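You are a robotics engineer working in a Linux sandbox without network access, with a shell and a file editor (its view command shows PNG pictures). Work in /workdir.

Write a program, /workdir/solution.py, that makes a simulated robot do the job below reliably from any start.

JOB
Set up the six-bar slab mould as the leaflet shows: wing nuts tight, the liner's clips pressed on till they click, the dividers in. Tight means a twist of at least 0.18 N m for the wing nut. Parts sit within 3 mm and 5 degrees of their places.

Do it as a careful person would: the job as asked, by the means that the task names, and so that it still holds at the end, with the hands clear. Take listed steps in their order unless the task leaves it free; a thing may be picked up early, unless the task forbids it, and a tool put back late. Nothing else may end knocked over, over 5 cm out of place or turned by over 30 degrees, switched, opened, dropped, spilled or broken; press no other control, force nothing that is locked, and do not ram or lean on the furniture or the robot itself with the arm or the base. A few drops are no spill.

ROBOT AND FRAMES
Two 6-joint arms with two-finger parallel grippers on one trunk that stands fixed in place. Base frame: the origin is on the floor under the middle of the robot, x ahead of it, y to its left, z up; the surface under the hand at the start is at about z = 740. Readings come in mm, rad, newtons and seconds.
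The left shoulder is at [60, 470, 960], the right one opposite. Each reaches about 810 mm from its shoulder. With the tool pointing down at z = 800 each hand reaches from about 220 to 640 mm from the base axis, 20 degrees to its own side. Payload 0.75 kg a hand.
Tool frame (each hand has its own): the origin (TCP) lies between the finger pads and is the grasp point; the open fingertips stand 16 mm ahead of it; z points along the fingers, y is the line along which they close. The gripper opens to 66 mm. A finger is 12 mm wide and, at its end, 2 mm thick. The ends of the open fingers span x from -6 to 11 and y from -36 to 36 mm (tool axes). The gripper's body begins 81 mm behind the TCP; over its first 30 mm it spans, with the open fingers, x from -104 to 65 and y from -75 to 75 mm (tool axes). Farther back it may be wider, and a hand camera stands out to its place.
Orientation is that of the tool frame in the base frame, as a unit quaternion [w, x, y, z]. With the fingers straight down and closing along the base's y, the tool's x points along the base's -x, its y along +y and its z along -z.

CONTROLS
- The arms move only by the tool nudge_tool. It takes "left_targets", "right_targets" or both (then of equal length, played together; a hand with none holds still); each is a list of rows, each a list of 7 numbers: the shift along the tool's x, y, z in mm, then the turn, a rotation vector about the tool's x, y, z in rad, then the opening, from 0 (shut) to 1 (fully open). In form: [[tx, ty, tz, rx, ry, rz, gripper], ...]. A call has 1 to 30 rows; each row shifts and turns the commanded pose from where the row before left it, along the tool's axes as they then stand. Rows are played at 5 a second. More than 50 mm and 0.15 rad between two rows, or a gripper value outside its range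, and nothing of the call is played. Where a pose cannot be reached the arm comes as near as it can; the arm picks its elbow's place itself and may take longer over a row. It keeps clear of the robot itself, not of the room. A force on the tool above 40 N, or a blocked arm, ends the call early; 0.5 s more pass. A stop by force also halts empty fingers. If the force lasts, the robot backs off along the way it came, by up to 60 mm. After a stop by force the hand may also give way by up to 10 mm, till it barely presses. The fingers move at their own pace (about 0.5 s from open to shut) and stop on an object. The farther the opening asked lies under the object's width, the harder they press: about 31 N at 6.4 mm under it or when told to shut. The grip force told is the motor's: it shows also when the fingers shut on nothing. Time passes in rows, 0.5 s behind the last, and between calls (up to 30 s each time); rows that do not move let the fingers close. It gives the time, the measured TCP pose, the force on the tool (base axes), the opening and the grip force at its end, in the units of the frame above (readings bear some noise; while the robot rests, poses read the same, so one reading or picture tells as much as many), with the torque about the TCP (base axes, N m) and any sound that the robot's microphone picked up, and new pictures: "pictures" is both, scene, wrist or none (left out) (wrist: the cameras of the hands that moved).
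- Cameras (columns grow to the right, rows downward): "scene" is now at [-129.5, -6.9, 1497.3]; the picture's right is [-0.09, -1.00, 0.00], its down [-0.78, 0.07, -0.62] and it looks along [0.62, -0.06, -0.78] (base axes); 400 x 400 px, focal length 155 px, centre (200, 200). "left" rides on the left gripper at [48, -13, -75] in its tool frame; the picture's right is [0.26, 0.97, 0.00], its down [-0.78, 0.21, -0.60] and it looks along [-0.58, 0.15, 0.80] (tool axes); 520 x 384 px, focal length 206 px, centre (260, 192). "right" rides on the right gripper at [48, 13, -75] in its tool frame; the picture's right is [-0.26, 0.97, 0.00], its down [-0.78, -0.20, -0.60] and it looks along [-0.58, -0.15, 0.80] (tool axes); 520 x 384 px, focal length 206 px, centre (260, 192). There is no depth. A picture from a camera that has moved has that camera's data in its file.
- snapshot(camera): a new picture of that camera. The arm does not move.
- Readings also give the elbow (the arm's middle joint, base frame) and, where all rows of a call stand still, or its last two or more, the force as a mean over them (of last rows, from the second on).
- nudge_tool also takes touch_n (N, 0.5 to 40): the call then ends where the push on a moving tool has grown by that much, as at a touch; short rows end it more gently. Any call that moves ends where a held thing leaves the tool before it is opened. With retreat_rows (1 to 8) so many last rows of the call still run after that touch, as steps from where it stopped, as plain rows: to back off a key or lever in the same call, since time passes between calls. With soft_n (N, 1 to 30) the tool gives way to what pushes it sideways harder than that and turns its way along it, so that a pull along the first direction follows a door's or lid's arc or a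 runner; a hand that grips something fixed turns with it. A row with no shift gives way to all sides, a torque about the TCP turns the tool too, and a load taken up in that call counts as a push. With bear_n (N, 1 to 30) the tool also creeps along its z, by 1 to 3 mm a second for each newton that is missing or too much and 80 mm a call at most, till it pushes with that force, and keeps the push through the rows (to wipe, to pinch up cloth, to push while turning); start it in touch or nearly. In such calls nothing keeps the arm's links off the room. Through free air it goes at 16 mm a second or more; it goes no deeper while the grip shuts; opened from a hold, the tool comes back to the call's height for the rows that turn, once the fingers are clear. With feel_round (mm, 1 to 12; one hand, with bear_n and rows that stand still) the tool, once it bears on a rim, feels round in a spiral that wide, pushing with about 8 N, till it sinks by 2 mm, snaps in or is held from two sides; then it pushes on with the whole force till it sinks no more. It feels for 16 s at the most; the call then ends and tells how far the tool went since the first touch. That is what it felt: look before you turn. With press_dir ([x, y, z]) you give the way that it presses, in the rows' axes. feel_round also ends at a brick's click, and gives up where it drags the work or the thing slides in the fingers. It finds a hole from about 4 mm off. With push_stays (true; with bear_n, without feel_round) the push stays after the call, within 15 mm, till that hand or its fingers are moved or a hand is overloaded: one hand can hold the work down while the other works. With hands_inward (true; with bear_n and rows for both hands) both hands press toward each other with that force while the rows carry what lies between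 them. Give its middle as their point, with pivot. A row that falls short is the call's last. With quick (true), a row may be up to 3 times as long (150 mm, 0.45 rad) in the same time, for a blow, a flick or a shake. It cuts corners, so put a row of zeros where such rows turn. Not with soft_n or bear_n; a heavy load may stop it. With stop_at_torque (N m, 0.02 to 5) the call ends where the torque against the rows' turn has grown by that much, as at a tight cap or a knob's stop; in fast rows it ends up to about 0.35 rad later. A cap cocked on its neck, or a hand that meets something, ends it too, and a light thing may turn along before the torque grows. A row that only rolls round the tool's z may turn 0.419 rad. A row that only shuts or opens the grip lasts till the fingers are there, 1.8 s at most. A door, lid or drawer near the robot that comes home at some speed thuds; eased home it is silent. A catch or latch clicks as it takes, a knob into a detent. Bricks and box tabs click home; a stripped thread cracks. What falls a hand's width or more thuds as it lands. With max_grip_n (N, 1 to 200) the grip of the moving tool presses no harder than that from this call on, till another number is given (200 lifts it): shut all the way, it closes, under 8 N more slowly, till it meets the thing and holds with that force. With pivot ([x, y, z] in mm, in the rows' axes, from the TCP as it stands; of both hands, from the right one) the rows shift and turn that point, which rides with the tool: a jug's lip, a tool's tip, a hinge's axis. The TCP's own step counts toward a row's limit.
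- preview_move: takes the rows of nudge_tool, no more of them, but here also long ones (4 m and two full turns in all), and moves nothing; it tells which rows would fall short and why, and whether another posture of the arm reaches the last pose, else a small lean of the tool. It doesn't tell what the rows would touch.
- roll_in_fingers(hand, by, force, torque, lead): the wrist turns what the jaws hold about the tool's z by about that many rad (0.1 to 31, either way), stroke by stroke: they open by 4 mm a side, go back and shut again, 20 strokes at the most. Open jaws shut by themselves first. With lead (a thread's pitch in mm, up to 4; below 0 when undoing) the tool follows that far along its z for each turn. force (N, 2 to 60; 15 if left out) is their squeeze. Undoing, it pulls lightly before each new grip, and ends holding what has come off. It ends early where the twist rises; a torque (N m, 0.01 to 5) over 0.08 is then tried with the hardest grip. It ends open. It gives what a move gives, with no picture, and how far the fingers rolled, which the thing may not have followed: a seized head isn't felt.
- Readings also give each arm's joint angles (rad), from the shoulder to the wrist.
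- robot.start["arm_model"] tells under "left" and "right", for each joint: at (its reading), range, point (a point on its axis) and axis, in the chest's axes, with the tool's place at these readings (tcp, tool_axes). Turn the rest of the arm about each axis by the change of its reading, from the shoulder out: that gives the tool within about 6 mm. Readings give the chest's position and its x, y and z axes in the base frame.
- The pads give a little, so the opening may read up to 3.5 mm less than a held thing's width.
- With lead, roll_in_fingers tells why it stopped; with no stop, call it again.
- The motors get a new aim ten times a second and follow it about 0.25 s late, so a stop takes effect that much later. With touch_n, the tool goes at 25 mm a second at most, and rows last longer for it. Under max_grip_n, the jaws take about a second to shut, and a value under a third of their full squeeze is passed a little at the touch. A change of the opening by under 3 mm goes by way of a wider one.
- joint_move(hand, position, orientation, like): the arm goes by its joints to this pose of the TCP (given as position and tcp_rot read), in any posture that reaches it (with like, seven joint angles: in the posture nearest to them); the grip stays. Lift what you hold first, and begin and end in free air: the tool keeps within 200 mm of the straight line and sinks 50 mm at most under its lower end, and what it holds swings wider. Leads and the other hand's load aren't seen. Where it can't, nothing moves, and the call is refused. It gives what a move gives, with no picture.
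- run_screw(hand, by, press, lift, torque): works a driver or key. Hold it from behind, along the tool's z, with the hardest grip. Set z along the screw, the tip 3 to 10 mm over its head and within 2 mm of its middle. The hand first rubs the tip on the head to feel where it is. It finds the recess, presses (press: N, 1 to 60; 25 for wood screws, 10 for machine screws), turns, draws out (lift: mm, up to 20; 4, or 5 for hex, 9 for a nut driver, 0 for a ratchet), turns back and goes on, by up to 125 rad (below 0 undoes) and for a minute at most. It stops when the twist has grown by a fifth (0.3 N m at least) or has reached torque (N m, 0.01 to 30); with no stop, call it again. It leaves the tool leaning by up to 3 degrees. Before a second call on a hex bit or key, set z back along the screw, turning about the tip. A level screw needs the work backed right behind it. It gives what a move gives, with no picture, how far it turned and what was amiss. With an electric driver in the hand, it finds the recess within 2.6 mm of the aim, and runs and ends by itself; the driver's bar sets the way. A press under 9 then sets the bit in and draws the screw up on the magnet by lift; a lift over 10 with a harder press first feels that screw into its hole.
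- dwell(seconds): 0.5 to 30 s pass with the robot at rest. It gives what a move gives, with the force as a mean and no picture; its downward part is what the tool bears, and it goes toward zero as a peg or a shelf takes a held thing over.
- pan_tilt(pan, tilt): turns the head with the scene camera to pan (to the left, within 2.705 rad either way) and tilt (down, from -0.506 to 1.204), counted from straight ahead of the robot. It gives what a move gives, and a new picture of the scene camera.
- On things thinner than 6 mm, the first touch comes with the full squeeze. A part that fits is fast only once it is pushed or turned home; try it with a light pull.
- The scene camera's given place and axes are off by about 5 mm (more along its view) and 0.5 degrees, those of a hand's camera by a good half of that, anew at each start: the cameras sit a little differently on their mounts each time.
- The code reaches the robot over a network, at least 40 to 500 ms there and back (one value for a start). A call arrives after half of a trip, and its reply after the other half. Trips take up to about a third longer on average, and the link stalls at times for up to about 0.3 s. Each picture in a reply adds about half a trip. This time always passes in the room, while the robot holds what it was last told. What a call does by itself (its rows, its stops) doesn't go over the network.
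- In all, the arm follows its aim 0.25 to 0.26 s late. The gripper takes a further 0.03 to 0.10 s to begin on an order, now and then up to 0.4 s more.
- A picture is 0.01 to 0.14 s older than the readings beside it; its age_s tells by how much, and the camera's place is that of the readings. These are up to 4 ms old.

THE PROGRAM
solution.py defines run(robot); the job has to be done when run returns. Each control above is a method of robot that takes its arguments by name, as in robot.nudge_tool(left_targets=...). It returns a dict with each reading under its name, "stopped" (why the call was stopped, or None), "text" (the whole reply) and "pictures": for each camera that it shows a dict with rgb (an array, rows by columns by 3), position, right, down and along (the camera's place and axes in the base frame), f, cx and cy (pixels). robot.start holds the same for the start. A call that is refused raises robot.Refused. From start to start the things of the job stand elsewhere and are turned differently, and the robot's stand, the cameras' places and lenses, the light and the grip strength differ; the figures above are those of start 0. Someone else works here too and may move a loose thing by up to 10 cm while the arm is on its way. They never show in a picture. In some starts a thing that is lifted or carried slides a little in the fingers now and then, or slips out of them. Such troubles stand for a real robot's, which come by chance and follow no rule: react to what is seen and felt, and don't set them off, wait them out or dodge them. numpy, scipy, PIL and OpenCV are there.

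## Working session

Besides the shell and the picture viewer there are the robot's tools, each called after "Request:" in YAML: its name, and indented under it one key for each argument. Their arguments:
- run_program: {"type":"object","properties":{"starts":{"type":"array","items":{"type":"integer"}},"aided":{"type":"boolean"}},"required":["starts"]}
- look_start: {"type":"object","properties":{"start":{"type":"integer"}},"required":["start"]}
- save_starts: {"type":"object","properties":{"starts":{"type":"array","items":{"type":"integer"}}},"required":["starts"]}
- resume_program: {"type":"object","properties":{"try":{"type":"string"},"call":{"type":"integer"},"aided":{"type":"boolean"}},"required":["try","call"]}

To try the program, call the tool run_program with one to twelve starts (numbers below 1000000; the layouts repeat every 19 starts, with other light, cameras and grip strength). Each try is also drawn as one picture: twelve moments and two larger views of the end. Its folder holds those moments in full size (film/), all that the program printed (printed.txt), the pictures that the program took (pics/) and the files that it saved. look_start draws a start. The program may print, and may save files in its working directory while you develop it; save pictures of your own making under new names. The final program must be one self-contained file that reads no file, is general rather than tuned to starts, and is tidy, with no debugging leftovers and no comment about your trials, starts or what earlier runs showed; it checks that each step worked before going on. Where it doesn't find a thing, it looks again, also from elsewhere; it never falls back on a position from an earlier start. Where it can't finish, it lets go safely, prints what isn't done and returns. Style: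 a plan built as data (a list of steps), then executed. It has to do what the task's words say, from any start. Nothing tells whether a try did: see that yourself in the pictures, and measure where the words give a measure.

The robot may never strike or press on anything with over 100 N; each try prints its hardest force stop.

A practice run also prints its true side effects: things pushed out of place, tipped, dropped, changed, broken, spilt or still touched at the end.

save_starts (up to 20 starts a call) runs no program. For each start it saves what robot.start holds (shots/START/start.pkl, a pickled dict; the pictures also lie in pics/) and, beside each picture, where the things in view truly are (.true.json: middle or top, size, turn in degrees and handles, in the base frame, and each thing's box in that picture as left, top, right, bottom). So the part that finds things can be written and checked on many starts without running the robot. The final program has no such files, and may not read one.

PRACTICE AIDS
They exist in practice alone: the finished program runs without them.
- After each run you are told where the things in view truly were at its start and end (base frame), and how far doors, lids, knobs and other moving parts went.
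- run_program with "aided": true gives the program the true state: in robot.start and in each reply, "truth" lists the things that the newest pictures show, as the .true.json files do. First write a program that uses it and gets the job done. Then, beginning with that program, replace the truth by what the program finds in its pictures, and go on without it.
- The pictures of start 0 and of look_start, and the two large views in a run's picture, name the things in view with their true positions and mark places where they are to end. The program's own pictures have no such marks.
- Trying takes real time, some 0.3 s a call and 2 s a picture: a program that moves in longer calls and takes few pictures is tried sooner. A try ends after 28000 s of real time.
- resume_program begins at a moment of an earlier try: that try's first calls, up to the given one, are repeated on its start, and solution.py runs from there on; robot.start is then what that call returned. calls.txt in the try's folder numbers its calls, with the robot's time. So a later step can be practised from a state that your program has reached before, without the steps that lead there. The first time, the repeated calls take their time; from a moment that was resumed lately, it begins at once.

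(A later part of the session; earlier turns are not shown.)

```bash
cd /workdir && cat src/i_*.py
```

```text
# ---------------------------------------------------------------- handling parts

IN_FINGERS = spread((1.5, 0.3, 1.5), (1.0, 1.5, 0.7))  # of a part just grasped, in the tool's axes
SLIPPED = spread((3.0, 0.1, 3.0), (0.3, 4.0, 0.3))
NUDGED = spread((5, 5, 1), (2, 2, 6))
SETTLING, JAMMED, SLID = spread((1, 1, 1.5), 0.7), spread((0.5, 0.5, 6), (2, 2, 0.5)), spread((0.5, 4, 3), 2)
SEATED, ON_STUD = spread((0.8, 0.8, 0.1), (0.1, 0.1, 0.4)), spread((0.5, 0.5, 0.3), (0.5, 0.5, 10))
TIGHT = 0.45  # N m as read, with the wrist's friction
START_TWIST = 20 * DEGREE
CLIP_SKEWS = [shift(z=17) @ turn(2, yaw * DEGREE) @ turn(0, tilt * DEGREE) @ shift(z=-17)  # they lengthen the arm's reach
              for yaw, tilt in ((0, 0), (3, 3), (-3, -3), (4.5, 6), (-4.5, -6), (5.5, 10), (-5.5, -10))]
FORK_GAP, FORK_LIFT, HALF_PITCH = 20.0, 21.0, 0.5
FORK_PLAY, STROKE_END = 45.0, -113.0  # degrees of the wrist's roll


def in_part_axes(covariance, place):
    carry = adjoint(inverse(place))
    return carry @ covariance @ carry.T


def foot_points(kind, pose):
    """The corners of the face of a part's box that is lowest in this pose, in the part's axes."""
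    corners = np.array(list(product(*zip(kind.shape.low, kind.shape.high))))
    return corners[np.argsort(apply(pose, corners)[:, 2])[:4]]


def rolled(arm, posture, rolls):
    """The posture with the wrist at each of these rolls, in degrees; a falling roll does a nut up."""
    return [np.r_[posture[:5], arm.side * roll * DEGREE] for roll in rolls]


class Handler(Finder):
    """Takes parts, carries them and lets them go."""

    def __init__(self, robot, world):
        super().__init__(robot, world)
        self.shunned = []  # grasps that have failed

    def glide(self, arm, tools, step=20.0, **options):
        return self.play(arm, self.straight(arm, tools, step), **options)

    def go_near(self, arm, tool, standoff, **options):
        """Travels to a standoff from which the hand can go straight to a tool pose."""
        return self.travel(arm, arm.solve(standoff, arm.solve(tool)[0])[0], **options)

    def widest(self, arm, tool, least):
        """The widest opening for which there is room: it gives the camera the best view."""
        terrain = Terrain(self.world)
        return FULL_OPENING if terrain.clearance(apply(tool, arm.shape(FULL_OPENING).skin(5)), 2) > 0 else least

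    def line_up(self, part, move):
        """Brings the open fingers before a part, and makes sure by sight that it is there."""
        arm, grasp, sightings = move.arm, move.grasp, part.sightings
        standoff = shift(z=-4 - min(part.kind.shape.radius, 24))
        if not part.holder:
            part.slack = about_middle(part.kind, part.pose, NUDGED)
        tool = part.pose @ grasp.pose
        self.go_near(arm, tool, tool @ BACK_OFF, grip=self.widest(arm, tool @ BACK_OFF, grasp.opening), look=True)
        for _ in range(4):
            if part.misses and not part.holder:
                break
            self.glide(arm, [part.pose @ grasp.pose @ standoff], grip=grasp.opening, look=True)
            miss = to_vector(inverse(part.pose @ grasp.pose) @ arm.tool())
            if abs(miss[1]) + 8 * norm(miss[3:]) < (grasp.opening - grasp.width) / 2 - 0.8 and abs(miss[0]) < 3:
                break
        if part.sightings == sightings or part.misses:
            note('not seen', part.kind.name, part.misses)
            if not part.holder:
                self.world.lose(part)
                raise Trouble('the %s is not where it was' % part.kind.name)

    def close_on(self, part, move):
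        """Shuts the fingers on a part that stands somewhere or is held by the other hand."""
        arm, grasp = move.arm, move.grasp
        self.line_up(part, move)
        part.inspected = bool(part.holder)
        self.glide(arm, [part.pose @ grasp.pose], step=8, push=grasp.push, rest=1)
        miss = to_vector(inverse(arm.tool()) @ part.pose @ grasp.pose)
        if abs(miss[2]) > 6:
            raise Trouble('the fingers do not get round the %s' % part.kind.name)
        self.play(arm, [None], grip=0, rest=2)
        note('took', part.kind.name, np.degrees([np.arccos(part.pose[2, 2]), np.arcsin(part.pose[2, 0])]).round(), arm.name, 'w', grasp.width, arm.opening, grasp.firm, 'lean', np.degrees(np.arccos(-arm.tool()[2, 2])), miss[:3])
        grasp = min(filter(None, (grasp, grasp.other)), key=lambda grasp: abs(grasp.width - 0.9 - arm.opening))
        if not max(grasp.width - 3.7, grasp.width / 3) < arm.opening < grasp.width + 2:
            self.let_go(arm, move.grasp.opening)
            raise Trouble('the fingers missed the %s' % part.kind.name)
        place = from_vector(miss * (1, 0, 1, 0, 1, 0)) @ inverse(grasp.pose)
        self.world.put(part, arm.tool() @ place, in_part_axes(IN_FINGERS, place), arm)
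        arm.grasp, part.inspected, part.slack = grasp, True, in_part_axes(2 * SLIPPED, place)

    def take(self, part, move):
        """Grasps a part and lifts it, or has the other hand let it go."""
        arm, giver = move.arm, part.holder
        self.shunned.append(move.grasp)
        self.close_on(part, move)
        part.refusals = 0
        if giver:
            self.let_go(giver, min(giver.opening + 20, FULL_OPENING))
            self.look(arm)
        else:
            self.glide(arm, [shift(z=rise) @ arm.tool() for rise in (6, 40)], look=True)
        self.shunned.pop()
        if part.misses:
            note('held not seen', part.kind.name)

    def shove(self, part):
        """Pushes a part that cannot be grasped to where there is more room; tells whether it could."""
        stroke = Planner(self.world, part).shove()
        if stroke:
            arm, tools, push = stroke
            note('shove', part.kind.name, part.middle, push)
            self.go_near(arm, tools[0], shift(z=30) @ tools[0], grip=0, look=True)
            self.glide(arm, tools + [frame(None, 35 * Z - 0.2 * push) @ tools[-1]], step=6)
            self.world.put(part, frame(None, push) @ part.pose, about_middle(part.kind, part.pose, NUDGED))
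            self.world.jolt()
            part.inspected = False
        return bool(stroke)

    def withdraw(self, arm):
        """Gets a hand, with what it holds, out from among things."""
        if not arm.held and Terrain(self.world).clearance(arm.cloud(arm.joints, 8), 2) < 10:
            self.let_go(arm, min(max(arm.opening, arm.grip) + 6, FULL_OPENING))
        for _ in range(5):
            if Terrain(self.world).clearance(arm.cloud(arm.joints, 8), 2) < 10:
                self.glide(arm, [shift(z=25) @ arm.tool()], step=8)

    def put_away(self, arm):
        """Sets the held part down on a free spot, to be looked for and grasped anew."""
        part = arm.held
        move = Planner(self.world, part).parking()
        if move:
            self.set_down(move)
            self.world.lose(part)

    def stand_back(self):
        for arm in self.world.arms:
            with suppress(Trouble, self.robot.Refused):
                if arm.held:
                    self.put_away(arm)
                self.park(arm)

    def let_go(self, arm, opening):
        """Opens the fingers and backs away, rising as it does so if something stands behind the hand."""
        self.play(arm, [None], grip=opening, rest=1)
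        tool, terrain = arm.tool(), Terrain(self.world)
        ends = [shift(z=rise) @ tool @ shift(z=-back) for back, rise in ((45, 0), (35, 12), (28, 25))]
        end = max(ends, key=lambda end: min(terrain.hand_clearance(arm, end, opening, 2), 5))
        self.glide(arm, [tool @ shift(z=-8), end])

    def release(self, arm, covariance):
        """Takes the strain off the held part, opens the fingers and backs away."""
        part = arm.held
        self.play(arm, [arm.joints], push=6 * (part.kind is CLIP and self.clicked), rest=1)
        self.world.put(part, part.pose, covariance)
        self.let_go(arm, min(arm.opening + 10, FULL_OPENING))

    def set_down(self, move):
        arm, part = move.arm, move.arm.held
        tool = move.pose @ inverse(part.place)
        self.go_near(arm, tool, shift(z=35) @ tool, look=True)
        tool = move.pose @ inverse(part.place)
        self.glide(arm, [shift(z=8) @ tool, shift(z=-1.5) @ tool], step=8, rest=1)
        self.release(arm, spread((1.5, 1.5, 0.3), (0.5, 0.5, 3)))
        part.place, part.inspected = come_to_rest(part.pose), False

    def hand_over(self, part, move):
        giver = part.holder
        tool = move.pose @ inverse(part.place)
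        self.go_near(giver, tool, tool, look=True)
        self.take(part, move)

    def watch(self, arm, target, later):
        """Brings the other hand's camera to see a point from the side, clear of this arm's `later` tool poses."""
        other, terrain = self.world.other(arm), Terrain(self.world)
        joints, cost, directions = self.viewpoints(other, target, (170, 220, 270, 320))
        distances = norm(other.tool(joints)[:, :3, 3] - target)
        cost += 4 * np.abs(directions @ unit(arm.camera()[:3, 3] - target)) + 3 * directions[:, 2] + distances / 40
        body = cKDTree(arm.cloud(np.array([arm.joints] + self.straight(arm, later, 30))).reshape(-1, 3))
        hand = cKDTree(apply(arm.tool(), arm.shape().skin(12)))
        for index in np.argsort(cost)[:1200]:
            sight = target + np.outer(np.arange(30, 160, 10), directions[index])
            if terrain.clearance(sight, 0) > 0 and self.apart(sight, hand, 18):
                cloud = other.cloud(joints[index], 12, FULL_OPENING)
                if terrain.clearance(cloud, 2) > 12 and self.apart(cloud, body, 45):
                    stops = self.route(other, joints[index])
                    if stops:
                        with suppress(Trouble):
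                            self.follow(other, stops, grip=FULL_OPENING, look=True)
                            return other
        return None


class Fitter(Handler):
    """Fits parts into the mould. The methods that carry out a step return its part."""

    def __init__(self, robot, world):
        super().__init__(robot, world)
        self.base = self.guide = world.add(BASE, shift(BASE_X), spread((0.7, 0.7, 0.05), (0.02, 0.02, 0.3)))
        self.base.goal, self.base.seated = np.eye(4), True

    def mould(self):
        """The pose of the base, as the part has it that guides the present one."""
        return settled(self.guide.pose @ inverse(self.guide.goal), 0.0)

    def recover(self, anew):
        """After a trouble: frees the hands, puts away what they hold if so told, and looks for what is missing."""
        self.world.jolt()
        for arm in 2 * self.world.arms:
            with suppress(Trouble, self.robot.Refused):
                self.withdraw(arm)
        with suppress(Trouble, self.robot.Refused):
            for arm in self.world.arms:
                if arm.held and (not arm.grasp or anew and arm.held.kind not in (LONG_DIVIDER, SHORT_DIVIDER)):
                    self.put_away(arm)
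            while self.world.missing:
                part = self.world.missing.pop()
                in_seat = [] if part.goal is None else [shift(z=height) @ self.mould() @ part.goal for height in (0, 7)]
                self.seek(part, in_seat + [part.pose])

    def find_parts(self, _):
        self.explore()

    def seat_of(self, step):
        *origin, yaw = step.place
        place = self.mould() @ shift(*origin)
        if yaw is None:
            return Seat([place @ turn(2, angle * DEGREE) for angle in range(0, 360, 15)], step.entry, step.early, START_TWIST)
        skews = CLIP_SKEWS if step.kind is CLIP else [np.eye(4)]
        return Seat([place @ skew @ turn(2, yaw * DEGREE) @ twin for skew in skews for twin in step.kind.twins], step.entry, step.early)

    def loose(self, step):
        return [part for part in self.world.parts if part.kind is step.kind and not part.seated]

    def bring(self, step):
        """Gets a part for a step into a hand that can seat it; returns that hand's move."""
        for _ in range(10):
            held = [arm.held for arm in self.world.arms if arm.held]
            seat = apply(self.seat_of(step).goals[0], step.kind.shape.centre)
            stuck = [part for part in self.loose(step) if norm(part.middle - seat) < 40]
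            parts = held or stuck or self.loose(step)
            ways = [(Planner(self.world, part, self.shunned).way(self.seat_of(step)), part) for part in parts]
            way, part = min(ways, key=lambda way: way[0][0] if way[0] else 1e3 + way[1].inspected, default=(None, None))
            if part and part.kind.small and not part.inspected:
                self.inspect(part)
            elif not way:
                if part and not held and self.shove(part):
                    continue
                if not held:
                    self.explore()
                raise Trouble('no %s can be brought to its place' % step.kind.name)
            else:
                _, take, stop, placing = way
                if not part.holder:
                    self.take(part, take)
                    if stuck:
                        self.withdraw(take.arm)
                elif not stop:
                    return placing
                elif stop.arm is part.holder:
                    self.set_down(stop)
                else:
                    self.hand_over(part, stop)
        raise Trouble('the %s does not get into the right hand' % step.kind.name)

    def misfit(self, part):
        """How far each corner of a part's foot is from its place."""
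        goal = self.mould() @ part.goal
        points = foot_points(part.kind, goal)
        return apply(part.pose, points) - apply(goal, points)

    def over_goal(self, arm, height):
        """The tool pose that holds the part `height` above its place."""
        return shift(z=height) @ self.mould() @ arm.held.goal @ inverse(arm.held.place)

    def align(self, arm, height, watcher, tolerance):
        for _ in range(3):
            self.glide(arm, [self.over_goal(arm, height)], look=True)
            if watcher:
                self.look(watcher)
            misfit = self.misfit(arm.held) - height * Z
            if np.abs(misfit[:, :2]).max() < tolerance:
                break
        note('align', misfit.mean(0), np.abs(misfit).max(0), arm.held.misses)

    def stir(self, arm, height, radius):
        """Rubs the held part round on what bears it, so that it drops into its seat."""
        part, phases = arm.held, np.arange(1, 23) * 0.85
        swing = np.minimum(radius / part.kind.shape.radius, 2 * DEGREE)
        goal, tools = shift(z=height) @ self.mould() @ part.goal, []
        for size, phase in zip(np.minimum(0.4 + phases / 12, 1), phases):
            tools.append(shift(*size * radius * np.array([np.cos(phase), np.sin(phase)])) @ goal
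                         @ turn(2, size * swing * np.sin(0.62 * phase)) @ inverse(part.place))
        self.glide(arm, tools + [self.over_goal(arm, height)], rest=1)

    def depth(self, arm, watcher):
< truncated lines 298-337 >
...f it, as a hand sees it; infinite if it is not there."""
        self.world.put(part, self.mould() @ part.goal, about_middle(part.kind, self.mould() @ part.goal, SETTLING))
        part.slack = about_middle(part.kind, part.pose, SLID if part.kind is CLIP else JAMMED)
        sightings = part.sightings
        if arm:
            self.look(arm)
        if part.sightings == sightings:
            self.circle(part.middle, (200, 250), 35, 2)
        note('left at', self.misfit(part)[[0, 3]], part.misses, truth_of(ROBOT, part.kind, part.middle))
        part.slack = None
        return np.inf if part.sightings == sightings else np.abs(self.misfit(part)[:, 2]).max()

    def press_down(self, part, force):
        """Presses on the higher end of a part with the tips of shut fingers; returns the arm."""
        shape, goal = part.kind.shape, self.mould() @ part.goal
        top = goal[2, 3] + LINER_FLOOR if part.kind is LINER else apply(goal, shape.points)[:, 2].max()
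        spot = settled(goal, top) @ shift(np.clip(20 * part.pose[2, 0], -0.5, 0.5) * shape.high[0])
        move = Planner(self.world, part).press(spot)
        if move is None:
            raise Trouble('no hand can press on the %s' % part.kind.name)
        arm, proud = move.arm, max(self.misfit(part)[:, 2].max(), 0)
        self.go_near(arm, move.tool, shift(z=proud + 25 + 55 * (part.kind is LINER)) @ move.tool, grip=0, look=True)
        self.glide(arm, [shift(z=proud + 3) @ move.tool, move.tool], step=5)
        self.play(arm, [arm.solve(move.tool, arm.joints)[0]] * 3, push=np.linspace(0, force, 4)[1:], rest=2)
        self.glide(arm, [shift(z=12) @ move.tool, shift(z=40 + 40 * (part.kind is LINER)) @ move.tool])
        self.play(arm, [None], grip=FULL_OPENING)
        return arm

    def leave(self, part, arm):
        """Lets a part go in its seat, and presses on it till it is all the way down and, if it is a clip, has clicked."""
        if part.holder:
            self.release(arm, SETTLING)
        for force in (12, 22, 32, None):
            proud = self.height_of(part, arm)
            if np.isinf(proud):
                self.world.lose(part)
                raise Trouble('the %s is not in its place' % part.kind.name)
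            if self.clicked if part.kind is CLIP else proud < 2.2:
                self.world.put(part, self.mould() @ part.goal, about_middle(part.kind, part.pose, SEATED))
                part.seated, self.clicked = True, False
                self.world.jolt()
                return part
            if force:
                arm = self.press_down(part, force)
        part.refusals += 1
        raise Trouble('the %s does not go all the way down' % part.kind.name)

    def in_seat(self, step):
        """The part that is in the seat of this step without being home, if there is one and pressing may yet help."""
        leeway, patience = ((5, 25), 2) if step.kind is CLIP else (5, 1)
        for part, goal in product(self.loose(step), self.seat_of(step).goals[:len(step.kind.twins)]):
            misfit = apply(part.pose, part.kind.shape.points) - apply(goal, part.kind.shape.points)
            if not part.holder and part.refusals < patience and (np.abs(misfit[:, :2]) < leeway).all() and (
                    misfit[:, 2].min() < step.entry - 6):
                part.goal = inverse(self.mould()) @ goal
                return part
        return None

    def insert(self, step):
        self.guide = next((part for part in self.world.parts if part.seated and part.kind is step.guide), self.base)
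        part = self.in_seat(step)
        if part:
            return self.leave(part, None)
        move = self.bring(step)
        self.enter(step, move)
        self.glide(move.arm, [self.over_goal(move.arm, move.early - 1)], step=8, rest=1)
        note('down', self.misfit(move.arm.held)[[0, 3]])
        return self.leave(move.arm.held, move.arm)

    def clip_on(self, step):
        self.guide, seat = self.base, self.seat_of(step)
        clip = self.in_seat(step)
        if clip and self.clicked:
            return self.leave(clip, None)
        if clip:
            move = self.take_hold(clip, seat)
        else:
            move = self.bring(step)
            clip = move.arm.held
            self.enter(step, move)
        self.snap_on(move.arm)
        clip.goal = min((inverse(self.mould()) @ goal for goal in seat.goals[:2]), key=lambda goal: np.abs(goal - clip.goal).sum())
        return self.leave(clip, move.arm)

    def take_hold(self, clip, seat):
        """Grasps a clip that is on the wall already."""
        moves = Planner(self.world, clip, self.shunned).placings(seat, self.world.arms, grasps_of(CLIP))
        moves = cheapest([move for move in moves if move.pose[1, 0] * clip.pose[1, 0] > 0])
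        if not moves:
            clip.refusals += 1
            raise Trouble('no hand can take hold of the clip')
        grasp = Grasp(inverse(self.mould() @ clip.goal) @ moves[0].tool, moves[0].grasp.width, 0)
        self.close_on(clip, Move(moves[0].arm, grasp, clip.pose, 0))
        return moves[0]

    def snap_on(self, arm):
        """Presses the held clip down; till it clicks it is slid to and fro along the wall, and pressed again."""
        def offset():
            return (arm.held.middle - apply(self.mould() @ arm.held.goal, CLIP.shape.centre))[1]
        for force in (9, 16):
            if not self.clicked:
                self.glide(arm, [self.over_goal(arm, 0)], step=4, push=force, rest=2)
                note('press', force, offset(), self.misfit(arm.held)[[0, 3]], self.clicked, truth_of(ROBOT, CLIP, arm.held.middle))
        for target in -np.sign(offset()) * np.array([3, -3, 5.5, -5.5, 0]):
            side, lead = np.sign(target - offset()), 2.5
            while not self.clicked and side * (target - offset()) > 0.7 and lead < 14:
                before = offset()
                self.glide(arm, [shift(y=before + side * lead) @ self.over_goal(arm, 0)], rest=1)
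                self.play(arm, [arm.joints], push=14, rest=2)
                lead += 2 * (side * (offset() - before) < 1)
                note('slide', float(target), lead, offset(), self.clicked, truth_of(ROBOT, CLIP, arm.held.middle))

    def on_stud(self, step):
        """The nut that sits on the stud of this step already, if one does."""
        for nut in self.loose(step):
            x, y, height = apply(inverse(self.mould()), nut.pose[:3, 3]) - step.place[:3]
            if not nut.holder and np.hypot(x, y) < 2.5 and height < step.entry + 1 and nut.pose[2, 2] > 0.98:
                nut.goal, nut.seated = shift(*step.place[:3]), True
                return nut
        return None

    def start_nut(self, step):
        """Turns a nut on the tip of its stud, till a light pull shows that the thread has caught."""
        self.guide = self.base
        nut = self.on_stud(step)
        if nut:
            return nut
        move = self.bring(step)
        arm, nut, watcher = move.arm, move.arm.held, None
        self.approach(step, move)
        first, last = (nut.goal @ turn(2, s * START_TWIST) for s in BOTH)
        for attempt in range(5):
            if attempt == 1:
                watcher = self.second_eye(step, move)
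            nut.goal = first
            self.align(arm, step.entry + 3, watcher, 0.9)
            self.glide(arm, [self.over_goal(arm, step.entry - 1)], step=2, rest=1)
            nut.goal = last
            self.glide(arm, [self.over_goal(arm, step.entry - 1)], push=6, rest=1)
            pressed = nut.middle[2]
            self.glide(arm, [self.over_goal(arm, step.entry + 6)], step=2, rest=1)
            note('pull', nut.middle[2] - pressed, pressed)
            if nut.middle[2] - pressed < 4:
                self.glide(arm, [self.over_goal(arm, step.entry - 1)], step=4)
                self.release(arm, ON_STUD)
                nut.place, nut.seated = shift(z=step.entry - 2) @ self.mould() @ nut.goal, True
                return nut
            self.world.loosen(nut, in_part_axes(SLIPPED, nut.place))
        raise Trouble('the thread of the wing nut does not catch')

    def fork(self, arm, seat, lean, height, back=0.0):
        """The posture with the open fingers to both sides of the hub of a nut that is `height` above its seat."""
        away = seat - arm.base[:3, 3]
        tips, wings = max(height + 5, 3.5 + 12.7 * np.sin(lean)), height + 11
        tool = (frame(None, seat + wings * Z) @ turn(2, np.arctan2(away[1], away[0])) @ turn(1, np.pi - lean)
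                @ shift(z=(wings - tips) / np.cos(lean) - 16 - back))
        return arm.solve(tool)

    def see_nut(self, nut, views):
        """Finds by sight how a nut sits on its stud; returns its pose."""
        for _ in range(2):
            seat, others = self.mould() @ nut.goal, self.world.things([nut])
            fits = [fit_shape(views, NUT.shape, shift(z=height) @ seat @ turn(2, yaw * DEGREE), spread((1, 1, 2), (1, 1, 12)), others)
                    for yaw in range(0, 180, 30) for height in (1, 5)]
            fit = max(filter(None, fits), key=lambda fit: fit.share, default=None)
            note('nut', fit and fit.share * 100, fit and fit.count, fit and fit.pose[:3, 3] - seat[:3, 3], fit and heading(fit.pose) / DEGREE, truth_of(ROBOT, NUT, nut.middle))
            if fit and fit.share > 0.6:
                return fit.pose
            views = self.circle(nut.middle, (130, 170), 35, 2)
        self.world.lose(nut)
        raise Trouble('the wing nut does not show on its stud')

    def wring(self, arm, posture):
        """Rolls the wrist on in small steps while the twist is high; tells whether it has become that of a tight nut."""
        start = arm.side * arm.joints[5] / DEGREE
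        for step in range(1, 9):
            with suppress(Trouble):  # the wings prise at the fingers, which can pass for a grip being lost
                self.play(arm, rolled(arm, posture, [start - 6 * step]), rest=2)
            note('wring', arm.twist * 100, arm.joints[5] / DEGREE)
            if abs(arm.twist) > TIGHT or step > 2 and abs(arm.twist) < 0.2:
                break
        return abs(arm.twist) > TIGHT

    def stroke(self, arm, posture, step):
        """Rolls the wrist to the end of a stroke, unless the nut becomes tight on the way; tells whether it did."""
        for _ in range(5):
            if arm.aim is None:
                with suppress(Trouble):
                    self.sync(arm, np.r_[posture[:5], arm.joints[5]])
                continue
            met = self.roll(arm, arm.side * STROKE_END * DEGREE, step, 0.3)
            note('roll', arm.twist * 100, met, arm.joints[5] / DEGREE, arm.tool()[:3, 3] - arm.tool(posture)[:3, 3])
            if (met or abs(arm.twist) > 0.25) and self.wring(arm, posture):
                return True
            if arm.side * arm.joints[5] < (STROKE_END + 15) * DEGREE:
                return False
        raise Trouble('the wing nut does not turn freely')

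    def run_down(self, arm, nut, lean):
        """Turns a nut by half turns, with the fingers as a fork round its hub, till it is tight."""
        seat, bias, back = apply(self.mould(), nut.goal[:3, 3]), np.zeros(6), []
        high = self.fork(arm, seat, lean, 6, FORK_LIFT)[0]
        begin = min(range(-60, 120, 3), key=lambda roll: abs(np.sin(heading(arm.tool(rolled(arm, high, [roll])[0])) - heading(nut.pose))))
        self.travel(arm, rolled(arm, high, [begin])[0], grip=FORK_GAP)
        for _ in range(int((nut.pose[2, 3] - seat[2]) / HALF_PITCH) + 7):
            height = nut.pose[2, 3] - seat[2]
            low, middle, high = (self.fork(arm, seat, lean, height, lift)[0] + bias for lift in (0, FORK_LIFT / 2, FORK_LIFT))
            down = rolled(arm, low, [begin])
            self.play(arm, back + rolled(arm, middle, [begin]) + down + [None, None] + down, grip=FORK_GAP)
            note('stroke', float(height), arm.tool()[:3, 3] - arm.tool(low - bias)[:3, 3], bias * 1000)
            if arm.tool()[2, 3] > arm.tool(low)[2, 3] + 7:
                raise Trouble('the fingers do not get round the wing nut')
            arm.grip = 14.5 + 5.5 * np.sin(lean)
            tight = self.stroke(arm, low, 0.41 if height > 1.2 else 0.2)
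            if norm(arm.tool()[:2, 3] - arm.tool(low - bias)[:2, 3]) > 7:
                raise Trouble('the fingers have strayed from the wing nut')
            if tight:
                return
            free = arm.side * arm.joints[5] / DEGREE + FORK_PLAY
            back = rolled(arm, low, (free - FORK_PLAY / 2, free)) + rolled(arm, middle, [free]) + rolled(
                arm, high, np.linspace(free, free + 180, 9))
            begin, bias = free + 180, np.clip(0.6 * bias + 0.4 * (low - arm.joints), -0.015, 0.015) * (np.arange(6) < 5)
            nut.place = shift(z=-min(height, HALF_PITCH)) @ nut.place
        raise Trouble('the wing nut does not come down')

    def tighten(self, step):
        self.guide, seat = self.base, apply(self.base.pose, step.place[:3])
        nut = min((part for part in self.world.parts if part.kind is NUT and part.seated), key=lambda part: norm(part.middle - seat))
        arm, lean = min(product(self.world.arms, np.arange(0, 40, 2) * DEGREE),
                        key=lambda choice: self.fork(choice[0], seat, choice[1], 3)[1] + (choice[1] / (14 * DEGREE)) ** 2)
        above, level = self.fork(arm, seat, lean, 6, FORK_LIFT + 10)[0], nut.pose[2, 3]
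        note('fork', arm.name, lean / DEGREE)
        view = self.travel(arm, np.r_[above[:5], 0], grip=FULL_OPENING, look=True)
        self.world.put(nut, settled(self.see_nut(nut, [view]), level), ON_STUD)
        self.run_down(arm, nut, lean)
        self.let_go(arm, FORK_GAP + 10)
        self.world.jolt()
        pose = self.see_nut(nut, self.circle(nut.middle, (130, 170), 60, 1))
        self.world.put(nut, settled(pose, np.clip(pose[2, 3], seat[2], seat[2] + 6)), ON_STUD)
        if pose[2, 3] > seat[2] + 3:
            raise Trouble('the wing nut is not down yet')
        return nut

    def review(self, _):
        """Looks at the finished mould: every part has to show in its place."""
        sightings = {part: part.sightings for part in self.world.parts if part.seated}
        self.circle(self.base.middle, (230, 280), 25, 3)
        for part, before in sightings.items():
            if part.sightings == before:
                self.circle(part.middle, (140, 180), 35, 3)
            note('review', part.kind.name, part.sightings - before, np.abs(self.misfit(part)).max(0), part.misses, truth_of(ROBOT, part.kind, part.middle))
            if part.sightings == before and part is not self.base:
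                self.world.lose(part)
                raise Trouble('the %s does not show in its place' % part.kind.name)
            if part.kind is CLIP and self.clicks < STOCK[CLIP]:
                self.press_down(part, 22)
                self.clicked = False
        if self.clicks < STOCK[CLIP]:
            raise Trouble('a clip has come off')
```

```bash
cd /workdir && sed -n 294,340p src/i_*.py; cat src/j_*.py; cat dev/full.py dev/harness.py
```

```text
                         @ turn(2, size * swing * np.sin(0.62 * phase)) @ inverse(part.place))
        self.glide(arm, tools + [self.over_goal(arm, height)], rest=1)

    def depth(self, arm, watcher):
        """How high the highest corner of the held part's foot is over its place, by sight."""
        self.world.loosen(arm.held, in_part_axes(SLIPPED / 4, arm.held.place))
        for eye in filter(None, (arm, watcher)):
            self.look(eye)
        note('depth', self.misfit(arm.held)[[0, 3]], arm.held.misses)
        return self.misfit(arm.held)[:, 2].max()

    def approach(self, step, move):
        """Carries the held part over its place."""
        arm, part = move.arm, move.arm.held
        note('approach', arm.name, 'early', move.early, 'lean', np.degrees(np.arccos(-move.tool[2, 2])), 'cost', move.cost)
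        part.goal = inverse(self.mould()) @ move.pose
        self.world.loosen(part, in_part_axes(SLIPPED / 4, part.place))
        self.go_near(arm, self.over_goal(arm, move.early), self.over_goal(arm, step.entry + 20), look=True)

    def second_eye(self, step, move):
        """Has the other hand watch the held part go in, if there is room for it."""
        lowest = self.over_goal(move.arm, move.early)
        target = apply(move.pose, foot_points(step.kind, move.pose)).mean(0) + step.entry * Z
        return self.watch(move.arm, target, [lowest, lowest @ BACK_OFF])

    def enter(self, step, move):
        """Lowers the held part into the mouth of its seat."""
        arm, watcher = move.arm, None
        self.approach(step, move)
        for attempt in range(5):
            if attempt == (0 if step.kind is LONG_WALL else 1):
                watcher = self.second_eye(step, move)
                note('watcher', bool(watcher))
            self.align(arm, step.entry + 4, watcher, 1.0 if step.kind is CLIP else 1.2)
            self.glide(arm, [self.over_goal(arm, step.entry - 6)], step=3, rest=1)
            if self.depth(arm, watcher) < step.entry - 3:
                return
            self.stir(arm, step.entry - 6, 2.0)
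            if self.depth(arm, watcher) < step.entry - 3:
                return
        raise Trouble('the %s does not go in' % step.kind.name)

    def height_of(self, part, arm):
        """How far a part that was left in its seat stands proud of it, as a hand sees it; infinite if it is not there."""
        self.world.put(part, self.mould() @ part.goal, about_middle(part.kind, self.mould() @ part.goal, SETTLING))
        part.slack = about_middle(part.kind, part.pose, SLID if part.kind is CLIP else JAMMED)
        sightings = part.sightings


# ---------------------------------------------------------------- the job

@dataclass(eq=False)
class Step:
    """Something to do. For a part it tells the place on the base: x, y, z and turn; see Seat for `entry` and `early`."""
    name: str
    action: callable
    kind: Kind = None
    place: tuple = None
    entry: float = 0.0
    early: float = 0.0
    guide: Kind = None  # the seated part that it goes into, if that has play on the base


FAR, NEAR, LEFT, RIGHT = 1, -1, 1, -1
CORNERS = {'near left': (NEAR, LEFT), 'near right': (NEAR, RIGHT), 'far left': (FAR, LEFT), 'far right': (FAR, RIGHT)}
CLIP_X, CLIP_Y, DIVIDER_FOOT = 71.5, 61.0, BASE_TOP + LINER_FLOOR
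ATTEMPTS = 8

PLAN = [
    Step('find the parts', Fitter.find_parts),
    Step('put on the far long wall', Fitter.insert, LONG_WALL, (FAR * STUD_X, 0, BASE_TOP, 90), 70, 55),
    Step('put on the near long wall', Fitter.insert, LONG_WALL, (NEAR * STUD_X, 0, BASE_TOP, -90), 70, 55),
    Step('put in the right end wall', Fitter.insert, END_WALL, (0, RIGHT * GROOVE_Y, BASE_TOP, 0), 62, 30),
    Step('put in the left end wall', Fitter.insert, END_WALL, (0, LEFT * GROOVE_Y, BASE_TOP, 0), 62, 30),
    *[Step('%s the %s wing nut' % (verb, corner), action, NUT, (x * STUD_X, y * STUD_Y, WALL_TOP, None), 8, 7)
      for corner, (x, y) in CORNERS.items() for verb, action in (('start', Fitter.start_nut), ('tighten', Fitter.tighten))],
    Step('put in the liner', Fitter.insert, LINER, (0, 0, BASE_TOP, 90), 62, 35),
    *[Step('press on the %s clip' % corner, Fitter.clip_on, CLIP, (x * CLIP_X, y * CLIP_Y, WALL_TOP - 15.5, 90), 15.5)
      for corner, (x, y) in reversed(CORNERS.items())],
    Step('put in the long divider', Fitter.insert, LONG_DIVIDER, (0, 0, DIVIDER_FOOT, 90), 58, 20, LINER),
    Step('put in the left short divider', Fitter.insert, SHORT_DIVIDER, (0, LEFT * 30, DIVIDER_FOOT, 0), 58, 20, LONG_DIVIDER),
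    Step('put in the right short divider', Fitter.insert, SHORT_DIVIDER, (0, RIGHT * 30, DIVIDER_FOOT, 0), 58, 20, LONG_DIVIDER),
    Step('check the mould', Fitter.review),
]


def run(robot):
    fitter = Fitter(robot, World(robot.start, find_board(robot.start['pictures']['scene'])))
    results, attempts = {}, Counter()

    def undone():
        return [step for step in PLAN if step not in results or results[step] and not results[step].seated]

    while undone() and attempts[undone()[0]] < ATTEMPTS:
        step = undone()[0]
        attempts[step] += 1
        try:
            results[step] = step.action(fitter, step)
        except (Trouble, robot.Refused, ValueError) as trouble:
            print('%s: %s' % (step.name, trouble))
            fitter.recover(anew=attempts[step] % 2 == 0)
    fitter.stand_back()
    print('Not done: %s.' % ', '.join(step.name for step in undone()) if undone() else 'The mould is set up.')
_run = run
def print(*a):
    say('TROUBLE' if ': ' in a[0] and not a[0].startswith('Not') else 'END', *a)
    if not ': ' in a[0] or a[0].startswith('Not'): sys.stdout.write('%s t=%.0f troubles=%d\n' % (a[0][:150], ROBOT.time, TR[0]))
    else: TR[0] += 1
TR = [0]
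def run(robot):
    global ROBOT
    ROBOT = robot = Rec(robot); spy()
    def wrap(f):
        def g(fitter, step):
            say('STEP', step.name, '[%d %.0fs cpu %.0f]' % (robot.calls, robot.time, time.process_time()))
            with open('state_%03d.pkl' % robot.calls, 'wb') as o: P(o).dump((fitter.world, robot.calls, step.name, {}))
            TRIED[step] += 1
            if TRIED[step] > GIVE_UP:
                say('GIVEN UP', step.name); sys.stdout.write('gave up %s\n' % step.name); fitter.stand_back(); return None
            try: return f(fitter, step)
            except ValueError: say(traceback.format_exc()); raise
        return g
    for step in PLAN: step.action = wrap(step.action)
    PLAN[:] = [s for i, s in enumerate(PLAN) if i not in SKIP.get(startno(), SKIP.get(None, ()))]
    try: _run(robot)
    except Exception: say(traceback.format_exc()); sys.stdout.write('crashed\n')
SKIP = eval(open('/workdir/skip.txt').read())
GIVE_UP, TRIED = 5, Counter()
for _s in PLAN:
    if os.path.exists('/workdir/offclip') and _s.kind is CLIP and 'near' in _s.name: _s.place = (_s.place[0], _s.place[1] + 3.5, *_s.place[2:])
import pickle, time, os, sys, traceback
np.set_printoptions(precision=2, suppress=True, linewidth=220)
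LOG = open("log.txt", "a", buffering=1)
import builtins
def say(*a): builtins.print(*a, file=LOG)
class Rec:
    """dev wrapper: counts calls, keeps replies"""
    def __init__(s, robot, calls=0, keep=False):
        s._r = robot; s.start = robot.start; s.Refused = robot.Refused; s.calls = calls; s.keep = keep; s.log = []; s.last = robot.start
        s.truth = robot.start.get('truth'); s.lastname = None; s.info = {}; s.pics = 0; s.time = robot.start.get('time', 0)
    def __getattr__(s, name):
        f = getattr(s._r, name)
        def call(**kw):
            r = f(**kw); s.calls += 1; s.lastname = name; s.time = r.get('time', s.time); s.pics += len(r.get('pictures') or {})
            if 'left_position' in r: s.last = r; s.moved = s.calls
            if r.get('truth'): s.truth = r['truth']
            if s.keep: s.log.append((name, kw, r))
            L = [l for l in r.get('text', '').split('\n') if l.strip() and not l.startswith(('time:', 'left_', 'right_', 'chest', 'head pan', 'left joints allow', 'right joints allow', 'truth', 'picture', 'stops so far'))]
            if L and name != 'snapshot': say('   !!', s.calls, name, ' | '.join(L)[:400])
            return r
        return call
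```

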